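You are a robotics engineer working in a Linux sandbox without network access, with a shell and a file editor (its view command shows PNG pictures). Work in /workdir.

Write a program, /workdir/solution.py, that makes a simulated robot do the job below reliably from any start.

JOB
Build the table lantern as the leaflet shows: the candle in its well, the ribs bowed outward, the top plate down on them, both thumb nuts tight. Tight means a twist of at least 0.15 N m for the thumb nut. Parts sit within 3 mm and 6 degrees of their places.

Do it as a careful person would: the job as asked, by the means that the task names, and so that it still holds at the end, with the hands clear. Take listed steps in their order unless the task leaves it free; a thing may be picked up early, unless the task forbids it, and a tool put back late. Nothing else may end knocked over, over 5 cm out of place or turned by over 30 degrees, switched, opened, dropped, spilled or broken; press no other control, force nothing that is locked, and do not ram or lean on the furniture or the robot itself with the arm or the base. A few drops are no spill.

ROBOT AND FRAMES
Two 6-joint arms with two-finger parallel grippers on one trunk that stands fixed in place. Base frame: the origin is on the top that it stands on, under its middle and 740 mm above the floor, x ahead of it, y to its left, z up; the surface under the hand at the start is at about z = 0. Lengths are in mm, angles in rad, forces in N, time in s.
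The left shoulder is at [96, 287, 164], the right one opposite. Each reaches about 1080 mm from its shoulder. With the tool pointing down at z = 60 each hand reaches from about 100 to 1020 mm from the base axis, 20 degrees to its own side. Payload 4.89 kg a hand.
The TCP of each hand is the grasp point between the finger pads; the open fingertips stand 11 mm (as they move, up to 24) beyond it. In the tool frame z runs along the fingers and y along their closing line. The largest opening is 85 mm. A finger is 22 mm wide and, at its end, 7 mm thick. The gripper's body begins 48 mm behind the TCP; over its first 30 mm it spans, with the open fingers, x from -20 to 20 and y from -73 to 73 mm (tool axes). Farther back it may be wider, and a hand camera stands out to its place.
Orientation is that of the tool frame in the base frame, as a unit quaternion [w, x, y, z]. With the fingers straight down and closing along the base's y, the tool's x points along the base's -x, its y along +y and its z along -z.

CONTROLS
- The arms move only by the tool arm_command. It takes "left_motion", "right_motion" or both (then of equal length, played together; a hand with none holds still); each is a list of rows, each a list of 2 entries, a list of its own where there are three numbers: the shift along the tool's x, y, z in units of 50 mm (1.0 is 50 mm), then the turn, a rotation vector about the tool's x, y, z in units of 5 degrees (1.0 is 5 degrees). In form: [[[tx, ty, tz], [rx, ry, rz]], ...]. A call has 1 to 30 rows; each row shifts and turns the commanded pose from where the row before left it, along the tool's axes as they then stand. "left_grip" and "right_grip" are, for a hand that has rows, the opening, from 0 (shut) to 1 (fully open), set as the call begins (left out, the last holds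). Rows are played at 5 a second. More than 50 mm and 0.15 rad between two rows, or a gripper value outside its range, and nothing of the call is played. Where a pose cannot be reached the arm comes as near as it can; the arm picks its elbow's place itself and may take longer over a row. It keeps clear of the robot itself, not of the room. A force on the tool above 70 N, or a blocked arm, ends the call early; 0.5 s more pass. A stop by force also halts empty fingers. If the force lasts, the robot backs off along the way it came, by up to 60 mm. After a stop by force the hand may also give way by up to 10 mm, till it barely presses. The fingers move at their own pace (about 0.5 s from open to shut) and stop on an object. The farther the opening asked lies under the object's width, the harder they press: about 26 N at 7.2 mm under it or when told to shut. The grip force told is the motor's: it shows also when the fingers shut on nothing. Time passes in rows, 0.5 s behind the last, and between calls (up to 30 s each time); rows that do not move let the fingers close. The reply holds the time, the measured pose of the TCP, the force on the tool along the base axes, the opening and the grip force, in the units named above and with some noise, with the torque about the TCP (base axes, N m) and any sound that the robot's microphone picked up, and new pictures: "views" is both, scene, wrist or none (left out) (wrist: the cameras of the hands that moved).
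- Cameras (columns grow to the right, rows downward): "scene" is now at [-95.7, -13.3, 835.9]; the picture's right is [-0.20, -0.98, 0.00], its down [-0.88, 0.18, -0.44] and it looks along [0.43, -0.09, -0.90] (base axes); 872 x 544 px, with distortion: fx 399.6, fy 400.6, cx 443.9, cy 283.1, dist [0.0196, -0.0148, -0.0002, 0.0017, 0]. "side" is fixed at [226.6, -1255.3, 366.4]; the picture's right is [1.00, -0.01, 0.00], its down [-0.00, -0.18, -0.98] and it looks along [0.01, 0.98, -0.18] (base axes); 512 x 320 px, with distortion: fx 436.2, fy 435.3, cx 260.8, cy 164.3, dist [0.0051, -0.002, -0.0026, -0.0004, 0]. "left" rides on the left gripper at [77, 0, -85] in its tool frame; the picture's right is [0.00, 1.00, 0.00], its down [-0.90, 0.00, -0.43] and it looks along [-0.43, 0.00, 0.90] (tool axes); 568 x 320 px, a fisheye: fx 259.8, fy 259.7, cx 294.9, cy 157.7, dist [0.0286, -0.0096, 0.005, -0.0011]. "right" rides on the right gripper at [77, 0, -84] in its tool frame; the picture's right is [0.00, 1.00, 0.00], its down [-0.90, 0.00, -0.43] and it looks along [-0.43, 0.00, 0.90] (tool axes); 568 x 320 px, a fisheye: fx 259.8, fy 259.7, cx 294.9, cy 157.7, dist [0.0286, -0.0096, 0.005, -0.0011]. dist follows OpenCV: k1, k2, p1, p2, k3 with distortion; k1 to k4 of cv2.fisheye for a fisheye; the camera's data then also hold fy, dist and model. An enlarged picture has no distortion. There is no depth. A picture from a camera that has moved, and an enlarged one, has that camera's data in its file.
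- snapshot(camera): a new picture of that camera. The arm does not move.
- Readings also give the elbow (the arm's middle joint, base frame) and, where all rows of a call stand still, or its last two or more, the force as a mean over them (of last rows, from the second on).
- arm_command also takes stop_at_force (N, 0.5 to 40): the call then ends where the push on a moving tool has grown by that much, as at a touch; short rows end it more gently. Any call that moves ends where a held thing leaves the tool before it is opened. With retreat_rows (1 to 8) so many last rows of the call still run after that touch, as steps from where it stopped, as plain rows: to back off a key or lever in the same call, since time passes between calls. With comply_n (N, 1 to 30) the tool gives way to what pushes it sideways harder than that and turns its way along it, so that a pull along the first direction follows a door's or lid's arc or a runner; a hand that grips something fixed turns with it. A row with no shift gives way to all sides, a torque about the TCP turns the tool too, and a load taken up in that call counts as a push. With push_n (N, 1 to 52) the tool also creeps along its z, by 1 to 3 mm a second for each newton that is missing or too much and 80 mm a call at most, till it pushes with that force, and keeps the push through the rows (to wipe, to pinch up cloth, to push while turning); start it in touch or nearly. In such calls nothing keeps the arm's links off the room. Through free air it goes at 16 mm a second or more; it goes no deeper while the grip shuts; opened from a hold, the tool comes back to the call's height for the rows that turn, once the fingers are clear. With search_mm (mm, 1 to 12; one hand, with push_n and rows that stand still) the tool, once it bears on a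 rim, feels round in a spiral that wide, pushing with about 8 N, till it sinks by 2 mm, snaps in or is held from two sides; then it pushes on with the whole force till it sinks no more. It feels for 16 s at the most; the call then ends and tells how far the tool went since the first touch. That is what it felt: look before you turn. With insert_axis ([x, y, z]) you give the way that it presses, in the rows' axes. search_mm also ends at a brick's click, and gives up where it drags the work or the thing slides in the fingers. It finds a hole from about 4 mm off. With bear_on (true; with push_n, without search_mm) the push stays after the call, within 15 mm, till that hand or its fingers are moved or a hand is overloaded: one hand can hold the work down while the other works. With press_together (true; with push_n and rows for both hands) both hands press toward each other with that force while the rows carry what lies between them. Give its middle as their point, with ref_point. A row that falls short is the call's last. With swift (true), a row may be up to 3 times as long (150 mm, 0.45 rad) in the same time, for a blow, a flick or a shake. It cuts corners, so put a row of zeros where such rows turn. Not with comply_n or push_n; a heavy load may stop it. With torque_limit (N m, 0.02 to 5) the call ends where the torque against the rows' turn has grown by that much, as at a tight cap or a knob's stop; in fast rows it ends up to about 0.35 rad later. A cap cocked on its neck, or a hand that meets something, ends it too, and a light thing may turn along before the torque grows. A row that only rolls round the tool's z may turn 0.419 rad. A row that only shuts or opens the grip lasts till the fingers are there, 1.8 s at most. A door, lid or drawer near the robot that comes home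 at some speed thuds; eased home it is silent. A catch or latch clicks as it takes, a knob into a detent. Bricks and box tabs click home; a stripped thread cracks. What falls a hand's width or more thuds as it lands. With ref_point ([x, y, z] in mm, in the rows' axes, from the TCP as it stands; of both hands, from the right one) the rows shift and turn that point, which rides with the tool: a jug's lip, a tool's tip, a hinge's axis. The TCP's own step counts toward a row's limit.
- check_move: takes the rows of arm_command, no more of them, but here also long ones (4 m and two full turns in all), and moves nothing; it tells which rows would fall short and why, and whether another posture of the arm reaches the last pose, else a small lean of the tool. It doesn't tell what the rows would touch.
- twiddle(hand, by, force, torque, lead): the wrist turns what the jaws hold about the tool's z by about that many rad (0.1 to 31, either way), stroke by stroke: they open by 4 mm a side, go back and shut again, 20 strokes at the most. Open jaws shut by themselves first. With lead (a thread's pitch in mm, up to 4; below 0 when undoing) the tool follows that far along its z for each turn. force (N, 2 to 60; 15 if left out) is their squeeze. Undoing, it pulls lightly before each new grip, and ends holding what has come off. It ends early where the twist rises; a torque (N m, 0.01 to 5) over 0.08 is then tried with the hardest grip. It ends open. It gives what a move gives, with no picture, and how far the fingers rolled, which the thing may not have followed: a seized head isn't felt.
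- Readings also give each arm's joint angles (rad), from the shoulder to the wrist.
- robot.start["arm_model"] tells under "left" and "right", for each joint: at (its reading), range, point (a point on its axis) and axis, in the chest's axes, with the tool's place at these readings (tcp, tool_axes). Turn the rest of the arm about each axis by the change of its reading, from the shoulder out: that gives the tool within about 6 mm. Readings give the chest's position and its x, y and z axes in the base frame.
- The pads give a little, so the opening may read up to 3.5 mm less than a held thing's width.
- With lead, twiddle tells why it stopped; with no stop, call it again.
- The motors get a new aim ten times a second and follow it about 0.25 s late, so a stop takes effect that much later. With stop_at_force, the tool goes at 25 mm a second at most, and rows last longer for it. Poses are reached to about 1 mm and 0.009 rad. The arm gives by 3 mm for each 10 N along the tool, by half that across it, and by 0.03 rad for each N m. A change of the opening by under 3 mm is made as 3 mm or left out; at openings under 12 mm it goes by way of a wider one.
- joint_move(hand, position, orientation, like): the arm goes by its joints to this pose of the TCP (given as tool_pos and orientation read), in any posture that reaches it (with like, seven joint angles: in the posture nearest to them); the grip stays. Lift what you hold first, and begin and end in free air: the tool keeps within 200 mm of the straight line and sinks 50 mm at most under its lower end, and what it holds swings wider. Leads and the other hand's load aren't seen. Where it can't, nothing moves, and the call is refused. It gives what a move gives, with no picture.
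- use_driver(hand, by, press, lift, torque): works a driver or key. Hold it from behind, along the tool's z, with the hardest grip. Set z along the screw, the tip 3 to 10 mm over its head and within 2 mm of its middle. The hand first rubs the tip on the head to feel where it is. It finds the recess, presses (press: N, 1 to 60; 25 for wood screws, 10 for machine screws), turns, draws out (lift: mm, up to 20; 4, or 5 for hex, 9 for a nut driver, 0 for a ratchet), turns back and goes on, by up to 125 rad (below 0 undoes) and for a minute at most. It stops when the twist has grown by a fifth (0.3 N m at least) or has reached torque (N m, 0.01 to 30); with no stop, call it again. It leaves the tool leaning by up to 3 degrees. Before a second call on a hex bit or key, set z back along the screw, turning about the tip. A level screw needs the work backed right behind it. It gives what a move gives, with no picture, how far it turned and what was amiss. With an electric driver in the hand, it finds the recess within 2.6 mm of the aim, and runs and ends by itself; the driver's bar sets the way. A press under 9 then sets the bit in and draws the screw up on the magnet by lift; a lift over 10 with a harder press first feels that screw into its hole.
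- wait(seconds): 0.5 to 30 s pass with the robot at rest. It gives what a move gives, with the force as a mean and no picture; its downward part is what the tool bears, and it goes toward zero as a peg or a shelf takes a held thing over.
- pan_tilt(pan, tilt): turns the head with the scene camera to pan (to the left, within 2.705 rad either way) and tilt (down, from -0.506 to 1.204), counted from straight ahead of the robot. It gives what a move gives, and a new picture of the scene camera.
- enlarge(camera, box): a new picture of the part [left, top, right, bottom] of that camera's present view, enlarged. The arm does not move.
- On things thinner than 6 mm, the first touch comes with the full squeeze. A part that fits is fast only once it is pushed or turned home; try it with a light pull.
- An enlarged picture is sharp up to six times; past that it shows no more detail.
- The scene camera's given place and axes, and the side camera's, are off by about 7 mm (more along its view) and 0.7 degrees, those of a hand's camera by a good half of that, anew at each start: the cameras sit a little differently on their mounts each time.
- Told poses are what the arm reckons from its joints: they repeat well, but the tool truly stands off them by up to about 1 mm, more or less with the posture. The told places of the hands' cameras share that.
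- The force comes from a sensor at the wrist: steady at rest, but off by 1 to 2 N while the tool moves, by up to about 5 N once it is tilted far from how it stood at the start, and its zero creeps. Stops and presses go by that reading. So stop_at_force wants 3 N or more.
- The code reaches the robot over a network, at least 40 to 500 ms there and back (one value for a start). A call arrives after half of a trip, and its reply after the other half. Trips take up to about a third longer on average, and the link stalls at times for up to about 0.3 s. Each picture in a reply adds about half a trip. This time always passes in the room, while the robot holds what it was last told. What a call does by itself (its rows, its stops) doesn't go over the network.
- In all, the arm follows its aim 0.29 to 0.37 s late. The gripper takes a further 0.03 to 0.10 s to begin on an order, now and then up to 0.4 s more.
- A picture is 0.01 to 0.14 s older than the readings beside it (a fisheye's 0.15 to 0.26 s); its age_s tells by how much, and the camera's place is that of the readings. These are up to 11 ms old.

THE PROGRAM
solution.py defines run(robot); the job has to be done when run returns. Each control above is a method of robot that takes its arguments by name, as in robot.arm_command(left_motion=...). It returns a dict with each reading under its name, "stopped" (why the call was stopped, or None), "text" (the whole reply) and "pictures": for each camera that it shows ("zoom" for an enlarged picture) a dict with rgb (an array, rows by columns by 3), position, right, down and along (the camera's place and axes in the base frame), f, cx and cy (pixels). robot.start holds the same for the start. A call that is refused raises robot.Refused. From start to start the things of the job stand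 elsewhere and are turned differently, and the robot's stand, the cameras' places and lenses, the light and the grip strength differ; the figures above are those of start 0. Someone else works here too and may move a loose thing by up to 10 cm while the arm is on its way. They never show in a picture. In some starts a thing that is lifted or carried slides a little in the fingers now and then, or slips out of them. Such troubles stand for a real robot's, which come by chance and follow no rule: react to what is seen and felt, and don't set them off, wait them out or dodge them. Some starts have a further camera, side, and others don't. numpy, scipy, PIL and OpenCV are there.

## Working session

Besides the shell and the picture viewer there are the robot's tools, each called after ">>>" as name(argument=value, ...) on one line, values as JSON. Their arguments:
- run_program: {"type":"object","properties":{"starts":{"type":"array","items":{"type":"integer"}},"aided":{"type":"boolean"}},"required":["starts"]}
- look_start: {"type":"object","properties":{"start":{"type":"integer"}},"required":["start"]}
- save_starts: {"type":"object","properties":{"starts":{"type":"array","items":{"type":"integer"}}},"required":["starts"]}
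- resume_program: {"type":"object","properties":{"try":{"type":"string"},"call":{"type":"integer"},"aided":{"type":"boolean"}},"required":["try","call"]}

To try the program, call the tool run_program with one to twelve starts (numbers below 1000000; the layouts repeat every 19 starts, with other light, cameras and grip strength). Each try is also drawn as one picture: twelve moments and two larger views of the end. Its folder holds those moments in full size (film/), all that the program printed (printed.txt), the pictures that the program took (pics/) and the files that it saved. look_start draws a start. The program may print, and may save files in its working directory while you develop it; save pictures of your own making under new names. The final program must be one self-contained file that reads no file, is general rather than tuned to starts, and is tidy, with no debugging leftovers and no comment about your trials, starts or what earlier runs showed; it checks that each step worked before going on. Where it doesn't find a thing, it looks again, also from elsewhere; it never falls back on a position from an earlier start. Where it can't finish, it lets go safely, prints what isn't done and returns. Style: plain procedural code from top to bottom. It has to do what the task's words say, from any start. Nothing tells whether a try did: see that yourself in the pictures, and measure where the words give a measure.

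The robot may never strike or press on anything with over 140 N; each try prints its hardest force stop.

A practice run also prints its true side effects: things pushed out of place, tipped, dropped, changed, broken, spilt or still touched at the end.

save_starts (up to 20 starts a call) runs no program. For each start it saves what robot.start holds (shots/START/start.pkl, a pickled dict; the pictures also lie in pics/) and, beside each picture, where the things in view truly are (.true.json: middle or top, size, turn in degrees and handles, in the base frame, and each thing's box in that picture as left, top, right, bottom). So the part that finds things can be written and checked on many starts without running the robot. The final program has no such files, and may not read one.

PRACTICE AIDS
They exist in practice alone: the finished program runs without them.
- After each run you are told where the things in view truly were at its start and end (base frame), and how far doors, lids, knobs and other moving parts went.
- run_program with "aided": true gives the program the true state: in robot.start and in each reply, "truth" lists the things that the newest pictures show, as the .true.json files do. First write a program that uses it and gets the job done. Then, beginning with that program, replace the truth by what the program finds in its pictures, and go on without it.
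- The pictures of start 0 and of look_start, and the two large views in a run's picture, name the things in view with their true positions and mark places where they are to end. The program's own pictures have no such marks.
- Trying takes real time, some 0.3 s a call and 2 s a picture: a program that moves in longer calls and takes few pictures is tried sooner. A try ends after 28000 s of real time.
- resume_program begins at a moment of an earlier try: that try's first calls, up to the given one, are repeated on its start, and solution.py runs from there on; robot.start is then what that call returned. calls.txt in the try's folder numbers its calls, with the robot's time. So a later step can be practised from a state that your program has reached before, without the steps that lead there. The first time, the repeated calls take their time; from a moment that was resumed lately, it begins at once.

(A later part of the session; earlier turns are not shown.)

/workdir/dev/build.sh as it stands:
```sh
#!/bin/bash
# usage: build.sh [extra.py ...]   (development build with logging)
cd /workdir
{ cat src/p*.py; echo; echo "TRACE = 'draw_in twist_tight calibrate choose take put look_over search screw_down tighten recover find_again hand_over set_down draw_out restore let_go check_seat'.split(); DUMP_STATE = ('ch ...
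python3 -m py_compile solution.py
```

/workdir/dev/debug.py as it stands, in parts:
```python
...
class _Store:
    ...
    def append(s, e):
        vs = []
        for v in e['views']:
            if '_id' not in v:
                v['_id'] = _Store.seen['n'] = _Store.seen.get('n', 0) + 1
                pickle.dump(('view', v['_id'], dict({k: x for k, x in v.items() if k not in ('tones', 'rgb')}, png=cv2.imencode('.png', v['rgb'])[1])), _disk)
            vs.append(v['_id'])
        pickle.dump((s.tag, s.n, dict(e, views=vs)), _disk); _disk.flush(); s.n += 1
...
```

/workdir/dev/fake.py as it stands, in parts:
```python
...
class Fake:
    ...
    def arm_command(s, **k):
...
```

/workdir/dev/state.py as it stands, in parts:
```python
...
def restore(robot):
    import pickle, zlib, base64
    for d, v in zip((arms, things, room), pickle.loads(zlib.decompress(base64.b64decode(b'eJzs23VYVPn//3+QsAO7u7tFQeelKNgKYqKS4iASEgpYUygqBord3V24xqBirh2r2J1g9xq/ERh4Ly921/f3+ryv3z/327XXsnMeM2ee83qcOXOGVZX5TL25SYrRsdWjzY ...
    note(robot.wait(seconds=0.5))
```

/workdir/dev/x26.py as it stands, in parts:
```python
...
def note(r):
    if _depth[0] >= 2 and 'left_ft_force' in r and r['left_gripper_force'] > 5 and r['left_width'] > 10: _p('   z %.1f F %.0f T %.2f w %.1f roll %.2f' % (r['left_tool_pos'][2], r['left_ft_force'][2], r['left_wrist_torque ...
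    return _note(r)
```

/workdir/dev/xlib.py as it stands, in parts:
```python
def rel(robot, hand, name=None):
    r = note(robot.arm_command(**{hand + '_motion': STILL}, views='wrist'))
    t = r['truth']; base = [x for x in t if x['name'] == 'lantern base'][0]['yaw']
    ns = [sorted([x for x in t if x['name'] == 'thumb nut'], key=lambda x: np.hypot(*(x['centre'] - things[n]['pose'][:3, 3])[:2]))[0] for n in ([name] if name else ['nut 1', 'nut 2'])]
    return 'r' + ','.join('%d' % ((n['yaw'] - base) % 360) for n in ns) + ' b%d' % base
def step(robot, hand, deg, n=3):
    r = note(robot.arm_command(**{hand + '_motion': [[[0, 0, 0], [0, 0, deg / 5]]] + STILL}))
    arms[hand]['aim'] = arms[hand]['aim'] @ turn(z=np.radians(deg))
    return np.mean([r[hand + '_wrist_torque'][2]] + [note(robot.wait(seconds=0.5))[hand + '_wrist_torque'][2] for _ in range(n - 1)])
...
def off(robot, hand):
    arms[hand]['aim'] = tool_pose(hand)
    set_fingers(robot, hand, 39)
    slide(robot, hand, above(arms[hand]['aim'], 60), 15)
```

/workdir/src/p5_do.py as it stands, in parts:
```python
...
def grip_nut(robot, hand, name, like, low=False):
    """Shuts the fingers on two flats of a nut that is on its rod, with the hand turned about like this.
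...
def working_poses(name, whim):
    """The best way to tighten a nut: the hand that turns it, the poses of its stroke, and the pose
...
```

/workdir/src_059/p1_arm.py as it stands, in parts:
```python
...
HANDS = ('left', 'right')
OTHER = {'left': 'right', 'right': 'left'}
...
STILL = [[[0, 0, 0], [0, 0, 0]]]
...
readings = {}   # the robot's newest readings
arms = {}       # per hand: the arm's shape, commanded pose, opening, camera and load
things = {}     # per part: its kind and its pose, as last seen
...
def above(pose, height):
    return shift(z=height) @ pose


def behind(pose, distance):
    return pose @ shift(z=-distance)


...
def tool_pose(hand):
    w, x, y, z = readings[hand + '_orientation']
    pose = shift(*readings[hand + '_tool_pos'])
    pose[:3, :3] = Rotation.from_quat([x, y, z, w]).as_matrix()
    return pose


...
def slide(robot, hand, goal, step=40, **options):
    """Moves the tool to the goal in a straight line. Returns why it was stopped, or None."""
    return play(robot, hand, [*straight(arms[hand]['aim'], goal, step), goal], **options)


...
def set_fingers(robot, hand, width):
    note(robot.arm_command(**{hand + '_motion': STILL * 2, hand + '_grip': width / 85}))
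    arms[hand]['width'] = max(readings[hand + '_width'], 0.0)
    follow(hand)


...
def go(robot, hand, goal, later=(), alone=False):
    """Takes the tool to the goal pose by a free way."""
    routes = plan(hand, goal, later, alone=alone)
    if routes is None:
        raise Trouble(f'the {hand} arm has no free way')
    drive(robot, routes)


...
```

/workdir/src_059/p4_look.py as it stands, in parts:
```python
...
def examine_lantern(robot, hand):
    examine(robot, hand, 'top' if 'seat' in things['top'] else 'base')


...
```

>>> run_program(starts=[176,177,178], aided=true)

```text
start 176: the program ran to its end; ended at 546 s after 327 calls; force stops 0; side effects: none; picture: runs/064_start176/film.png
truly, at the start (base frame, mm): lantern base middle [343.0, 22.0, 78.0], turned 152.0 degrees; electric candle middle [390.0, 298.0, 35.0], turned 110.0 degrees; lantern rib middle [270.0, 226.0, 75.0], turned 90.0 degrees; lantern rib middle [315.0, 226.0, 75.0], turned 90.0 degrees; lantern rib middle [360.0, 226.0, 75.0], turned 90.0 degrees; lantern rib middle [270.0, -127.0, 75.0], turned -90.0 degrees; lantern rib middle [315.0, -127.0, 75.0], turned -90.0 degrees; lantern rib middle [360.0, -127.0, 75.0], turned -90.0 degrees; top plate middle [374.0, -328.0, 24.0], turned -134.0 degrees; thumb nut middle [319.0, 170.0, 8.0], turned -82.0 degrees; thumb nut middle [347.0, 438.0, 8.0], turned -5.0 degrees; leaflet middle [579.0, 50.0, 133.0], turned -90.0 degrees
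truly, at the end (base frame, mm): lantern base middle [310.0, -6.0, 78.0], turned 104.0 degrees; electric candle middle [390.0, 298.0, 35.0], turned 110.0 degrees; lantern rib middle [258.0, -19.0, 75.0], turned -166.0 degrees; lantern rib middle [296.0, -58.0, 75.0], turned -105.0 degrees; lantern rib middle [363.0, 8.0, 75.0], turned 15.0 degrees; lantern rib middle [348.0, -45.0, 75.0], turned -45.0 degrees; lantern rib middle [315.0, -127.0, 75.0], turned -90.0 degrees; lantern rib middle [360.0, -127.0, 75.0], turned -90.0 degrees; top plate middle [310.0, -4.0, 162.0], turned -76.0 degrees; thumb nut middle [319.0, 170.0, 8.0], turned -82.0 degrees; thumb nut middle [297.0, 47.0, 148.0], turned 54.0 degrees; leaflet middle [579.0, 50.0, 133.0], turned -90.0 degrees
put B r121 z149/156 b152 p138 t0
2110 B r171 z144/152 b150 p138 t0 
2410 B r231 z143/151 b150 p137 t1 
2710 B r292 z143/150 b149 p136 t2 
3010 B r352 z142/150 b149 p135 t3 
3309 B r52 z141/149 b149 p134 t3 
3609 B r113 z141/148 b149 p133 t4 
3816 B r305 z140/148 b110 p132 t5 STOP
3822 B r308 z140/148 b108 p132 t5 STOP
3831 B r310 z140/148 b104 p132 t5 STOP

start 177: the program ran to its end; ended at 568 s after 326 calls; force stops 0; side effects: none; picture: runs/064_start177/film.png
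truly, at the start (base frame, mm): lantern base middle [312.0, 120.0, 78.0], turned 97.0 degrees; electric candle middle [260.0, 454.0, 35.0], turned -115.0 degrees; lantern rib middle [220.0, 327.0, 75.0], turned 90.0 degrees; lantern rib middle [265.0, 327.0, 75.0], turned 90.0 degrees; lantern rib middle [310.0, 327.0, 75.0], turned 90.0 degrees; lantern rib middle [220.0, -27.0, 75.0], turned -90.0 degrees; lantern rib middle [265.0, -27.0, 75.0], turned -90.0 degrees; lantern rib middle [310.0, -27.0, 75.0], turned -90.0 degrees; top plate middle [265.0, -173.0, 24.0], turned 103.0 degrees; thumb nut middle [331.0, 246.0, 8.0], turned -46.0 degrees; thumb nut middle [404.0, 446.0, 8.0], turned -11.0 degrees; axle cap middle [290.0, -370.0, 9.0], turned -90.0 degrees; green gear middle [305.0, -455.0, 10.0], turned 180.0 degrees; axle cap middle [230.0, -375.0, 9.0], turned -90.0 degrees; leaflet middle [513.0, 103.0, 133.0], turned -92.0 degrees; leaflet middle [529.0, -650.0, 133.0], turned -90.0 degrees
truly, at the end (base frame, mm): lantern base middle [257.0, 180.0, 78.0], turned -6.0 degrees; electric candle middle [260.0, 454.0, 35.0], turned -115.0 degrees; lantern rib middle [262.0, 235.0, 75.0], turned 85.0 degrees; lantern rib middle [212.0, 212.0, 75.0], turned 145.0 degrees; lantern rib middle [207.0, 158.0, 75.0], turned -155.0 degrees; lantern rib middle [251.0, 126.0, 75.0], turned -96.0 degrees; lantern rib middle [265.0, -27.0, 75.0], turned -90.0 degrees; lantern rib middle [310.0, -27.0, 75.0], turned -90.0 degrees; top plate middle [259.0, 180.0, 162.0], turned -5.0 degrees; thumb nut middle [331.0, 246.0, 8.0], turned -46.0 degrees; thumb nut middle [310.0, 175.0, 148.0], turned 58.0 degrees; leaflet middle [513.0, 103.0, 133.0], turned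 -92.0 degrees
put B r241 z149/156 b96 p138 t0
2097 B r304 z144/152 b95 p138 t0 
2396 B r5 z143/151 b95 p137 t1 
2696 B r65 z143/150 b95 p136 t2 
2996 B r124 z142/150 b95 p135 t3 
3296 B r185 z141/149 b95 p134 t3 
3596 B r244 z141/148 b95 p133 t4 
3789 B r69 z140/148 b78 p132 t5 STOP
3825 B r63 z140/148 b49 p132 t5 STOP
3880 B r64 z140/148 b-6 p132 t5 STOP

start 178: the program ran to its end; ended at 557 s after 310 calls; force stops 0; side effects: none; picture: runs/064_start178/film.png
truly, at the start (base frame, mm): lantern base middle [272.0, 78.0, 78.0], turned -34.0 degrees; electric candle middle [563.0, 390.0, 35.0], turned -177.0 degrees; lantern rib middle [320.0, 226.0, 75.0], turned 90.0 degrees; lantern rib middle [365.0, 226.0, 75.0], turned 90.0 degrees; lantern rib middle [410.0, 226.0, 75.0], turned 90.0 degrees; lantern rib middle [320.0, -127.0, 75.0], turned -90.0 degrees; lantern rib middle [365.0, -127.0, 75.0], turned -90.0 degrees; lantern rib middle [410.0, -127.0, 75.0], turned -90.0 degrees; top plate middle [464.0, -337.0, 24.0], turned -52.0 degrees; thumb nut middle [358.0, 322.0, 8.0], turned 111.0 degrees; thumb nut middle [420.0, 328.0, 8.0], turned 50.0 degrees; leaflet middle [605.0, 56.0, 133.0], turned -87.0 degrees; axle cap middle [390.0, -470.0, 9.0], turned -90.0 degrees
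truly, at the end (base frame, mm): lantern base middle [228.0, 163.0, 78.0], turned 89.0 degrees; electric candle middle [563.0, 390.0, 35.0], turned -177.0 degrees; lantern rib middle [283.0, 162.0, 75.0], turned -1.0 degrees; lantern rib middle [365.0, 226.0, 75.0], turned 90.0 degrees; lantern rib middle [410.0, 226.0, 75.0], turned 90.0 degrees; lantern rib middle [256.0, 210.0, 75.0], turned 59.0 degrees; lantern rib middle [202.0, 211.0, 75.0], turned 119.0 degrees; lantern rib middle [174.0, 164.0, 75.0], turned 179.0 degrees; top plate middle [228.0, 161.0, 162.0], turned 89.0 degrees; thumb nut middle [358.0, 322.0, 8.0], turned 111.0 degrees; thumb nut middle [227.0, 109.0, 148.0], turned -49.0 degrees; leaflet middle [605.0, 56.0, 133.0], turned -87.0 degrees
put A r31 z149/156 b-34 p138 t0
2127 A r65 z144/151 b-35 p138 t0 
2428 A r125 z143/151 b-35 p137 t1 
2728 A r185 z143/150 b-35 p135 t2 
3027 A r245 z142/149 b-35 p134 t3 
3327 A r305 z141/149 b-35 p133 t4 
3628 A r4 z140/148 b-35 p132 t5 
3928 A r210 z140/148 b180 p132 t5 STOP
3939 A r220 z140/148 b160 p132 t5 STOP
4020 A r222 z140/148 b89 p132 t5 STOP
```

```bash
cd /workdir; cat > dev/x28.py <<'E'

def num(robot, hand, name): return int(rel(robot, hand, name).split()[0][1:])
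def low_brace(robot, name):
    for hand in HANDS: set_fingers(robot, hand, 39)
    hand, stroke, rest = working_poses(name, 0); other = OTHER[hand]
    set_fingers(robot, other, 0)
    go(robot, hand, above(stroke[0], 60), stroke[::2]); examine_lantern(robot, hand); rest = things['base']['pose'] @ rest
    go(robot, other, behind(rest, 100), [rest], alone=True)
    slide(robot, other, rest, 15); slide(robot, other, above(rest, -20), 2, stop_at_force=5)
    slide(robot, other, above(arms[other]['aim'], -9), 1)
    return hand, other, stroke
def rows(robot, hand, rs, **k):
    r = note(robot.arm_command(**{hand + '_motion': rs}, **k))
    extra = [l[:100] for l in r['text'].split('\n') if not l.startswith(('left', 'right', 'chest', 'head', 'clock'))]
    if extra: print('!', extra)
    return r
Z = lambda mm, n=1: [[[0, 0, mm / n / 50], [0, 0, 0]]] * n
R = lambda deg, n=1: [[[0, 0, 0], [0, 0, deg / n / 5]]] * n
def attempt(robot, hand, name, grip, method):
    grip_nut(robot, hand, name, grip); start = arms[hand]['aim'].copy(); r0 = num(robot, hand, name)
    set_fingers(robot, hand, 29)
    if method == 1:
        rows(robot, hand, Z(7.5, 3) + STILL); set_fingers(robot, hand, 0); r = rows(robot, hand, Z(16, 4) + STILL * 2)
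    else:
        rows(robot, hand, Z(23.5, 7) + STILL); r = rows(robot, hand, STILL * 4, **{hand + '_grip': 0})
    line = ['M%d r%d F%.0f w%.1f:' % (method, r0, r[hand + '_ft_force'][2], r[hand + '_width'])]
    if method == 3: rows(robot, hand, R(-5, 2) + STILL)
    for k in range(3):
        r = rows(robot, hand, R(9, 2) + STILL); line.append('%.2f/%.1f' % (r[hand + '_wrist_torque'][2], r[hand + '_width']))
    rows(robot, hand, Z(-23.5, 6) + STILL, **{hand + '_grip': 39 / 85}); arms[hand].update(aim=tool_pose(hand), width=39)
    r1 = num(robot, hand, name); print(*line, '-> %d (+%d)' % (r1, (r0 - r1 + 180) % 360 - 180))
    slide(robot, hand, above(start, 2)); return r1
def probe(robot, hand, name, grip):
    grip_nut(robot, hand, name, grip); line = ['   probe zero %.2f' % step(robot, hand, 0, 2)]
    for d in (3, 3, 3, -3, -3, -3, 3):
        t = step(robot, hand, d, 1); line.append('%d:%.2f' % (num(robot, hand, name), t))
    print(*line, rel(robot, hand), readings[OTHER[hand] + '_ft_force'][2]); arms[hand]['aim'] = tool_pose(hand); set_fingers(robot, hand, 39)
def run(robot):
    restore(robot)
    for h in HANDS: arms[h]['aim'] = tool_pose(h)
    for name, methods in (('nut 1', (2, 3, 1, 2, 3, 2)), ('nut 2', (2, 3, 1, 2, 3, 2, 3))):
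        hand, other, stroke = low_brace(robot, name); grip = stroke[2]
        print(name, rel(robot, hand))
        for m in methods:
            r = attempt(robot, hand, name, grip, m)
            if 17 <= r % 45 <= 31: probe(robot, hand, name, grip)
        off(robot, hand); examine_lantern(robot, hand)
        slide(robot, other, above(arms[other]['aim'], 16), 4); slide(robot, other, behind(arms[other]['aim'], 100), 20)
E
dev/build.sh dev/state.py dev/xlib.py dev/x28.py
```

```text
(no output)
```

>>> resume_program(try="046_start159", call=682, aided=true)

```text
start 159: the program ran to its end; ended at 1660 s after 234 calls; force stops 0; side effects: none; picture: runs/065_start159/film.png
truly, at the start (base frame, mm): lantern base middle [272.0, 78.0, 78.0], turned -34.0 degrees; electric candle middle [563.0, 390.0, 35.0], turned -177.0 degrees; lantern rib middle [320.0, 226.0, 75.0], turned 90.0 degrees; lantern rib middle [365.0, 226.0, 75.0], turned 90.0 degrees; lantern rib middle [410.0, 226.0, 75.0], turned 90.0 degrees; lantern rib middle [320.0, -127.0, 75.0], turned -90.0 degrees; lantern rib middle [365.0, -127.0, 75.0], turned -90.0 degrees; lantern rib middle [410.0, -127.0, 75.0], turned -90.0 degrees; top plate middle [464.0, -337.0, 24.0], turned -52.0 degrees; thumb nut middle [358.0, 322.0, 8.0], turned 111.0 degrees; thumb nut middle [420.0, 328.0, 8.0], turned 50.0 degrees; leaflet middle [605.0, 56.0, 133.0], turned -87.0 degrees; axle cap middle [390.0, -470.0, 9.0], turned -90.0 degrees
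truly, at the end (base frame, mm): lantern base middle [275.0, 80.0, 78.0], turned -34.0 degrees; electric candle middle [276.0, 80.0, 41.0], turned 128.0 degrees; lantern rib middle [306.0, 126.0, 75.0], turned 56.0 degrees; lantern rib middle [251.0, 129.0, 75.0], turned 116.0 degrees; lantern rib middle [330.0, 77.0, 75.0], turned -4.0 degrees; lantern rib middle [245.0, 35.0, 75.0], turned -124.0 degrees; lantern rib middle [221.0, 84.0, 75.0], turned 176.0 degrees; lantern rib middle [300.0, 31.0, 75.0], turned -63.0 degrees; top plate middle [275.0, 80.0, 162.0], turned -34.0 degrees; thumb nut middle [230.0, 110.0, 151.0], turned 162.0 degrees; thumb nut middle [320.0, 50.0, 151.0], turned -25.0 degrees; leaflet middle [605.0, 56.0, 133.0], turned -87.0 degrees
nut 1 r198,14 b-34
M2 r198 F49 w25.0: 0.44/25.6 0.54/25.9 0.40/25.3 -> 198 (+0)
   probe zero 0.03 197:0.16 195:0.18 193:0.21 193:-0.04 194:-0.02 195:-0.11 195:0.11 r195,14 b-34 28.9
M3 r195 F48 w26.2: 0.50/25.3 0.49/25.6 0.56/25.6 -> 195 (+0)
M1 r195 F49 w25.0: 0.49/25.6 0.53/25.9 0.42/25.3 -> 195 (+0)
M2 r195 F49 w25.6: 0.49/25.6 0.55/25.9 0.44/25.3 -> 195 (+0)
M3 r195 F50 w25.9: 0.55/25.3 0.45/25.9 0.48/25.6 -> 195 (+0)
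M2 r195 F50 w25.0: 0.44/25.6 0.55/25.9 0.48/25.3 -> 195 (+0)
nut 2 r195,14 b-34
M2 r14 F44 w25.0: 0.43/25.3 0.50/25.9 0.36/25.6 -> 10 (+4)
M3 r10 F44 w25.0: 0.50/25.3 0.45/25.6 0.35/25.6 -> 10 (+0)
M1 r10 F44 w25.0: 0.41/25.6 0.34/25.9 0.44/25.3 -> 9 (+1)
M2 r9 F43 w25.0: 0.50/25.6 0.38/25.9 0.43/25.3 -> 9 (+0)
M3 r9 F43 w25.0: 0.45/25.3 0.39/25.9 0.31/25.6 -> 9 (+0)
M2 r9 F43 w25.0: 0.50/25.6 0.40/25.9 0.44/25.3 -> 9 (+0)
M3 r9 F46 w25.0: 0.47/25.3 0.50/25.6 0.36/25.6 -> 9 (+0)
```

```bash
cd /workdir; wc -l src/*.py; ls runs | tail -5; cat dev/build.sh
```

```text
  457 src/p1_arm.py
  152 src/p2_parts.py
  412 src/p3_see.py
  328 src/p4_look.py
  561 src/p5_do.py
 1910 total
063_start159
064_start176
064_start177
064_start178
065_start159
#!/bin/bash
# usage: build.sh [extra.py ...]   (development build with logging)
cd /workdir
{ cat src/p*.py; echo; echo "TRACE = 'draw_in twist_tight calibrate choose take put look_over search screw_down tighten recover find_again hand_over set_down draw_out restore let_go check_seat'.split(); DUMP_STATE = ('choose', 'screw_down', 'tighten', 'recover')"; for f in "$@"; do cat $f; done; cat dev/debug.py; } > solution.py
python3 -m py_compile solution.py
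```

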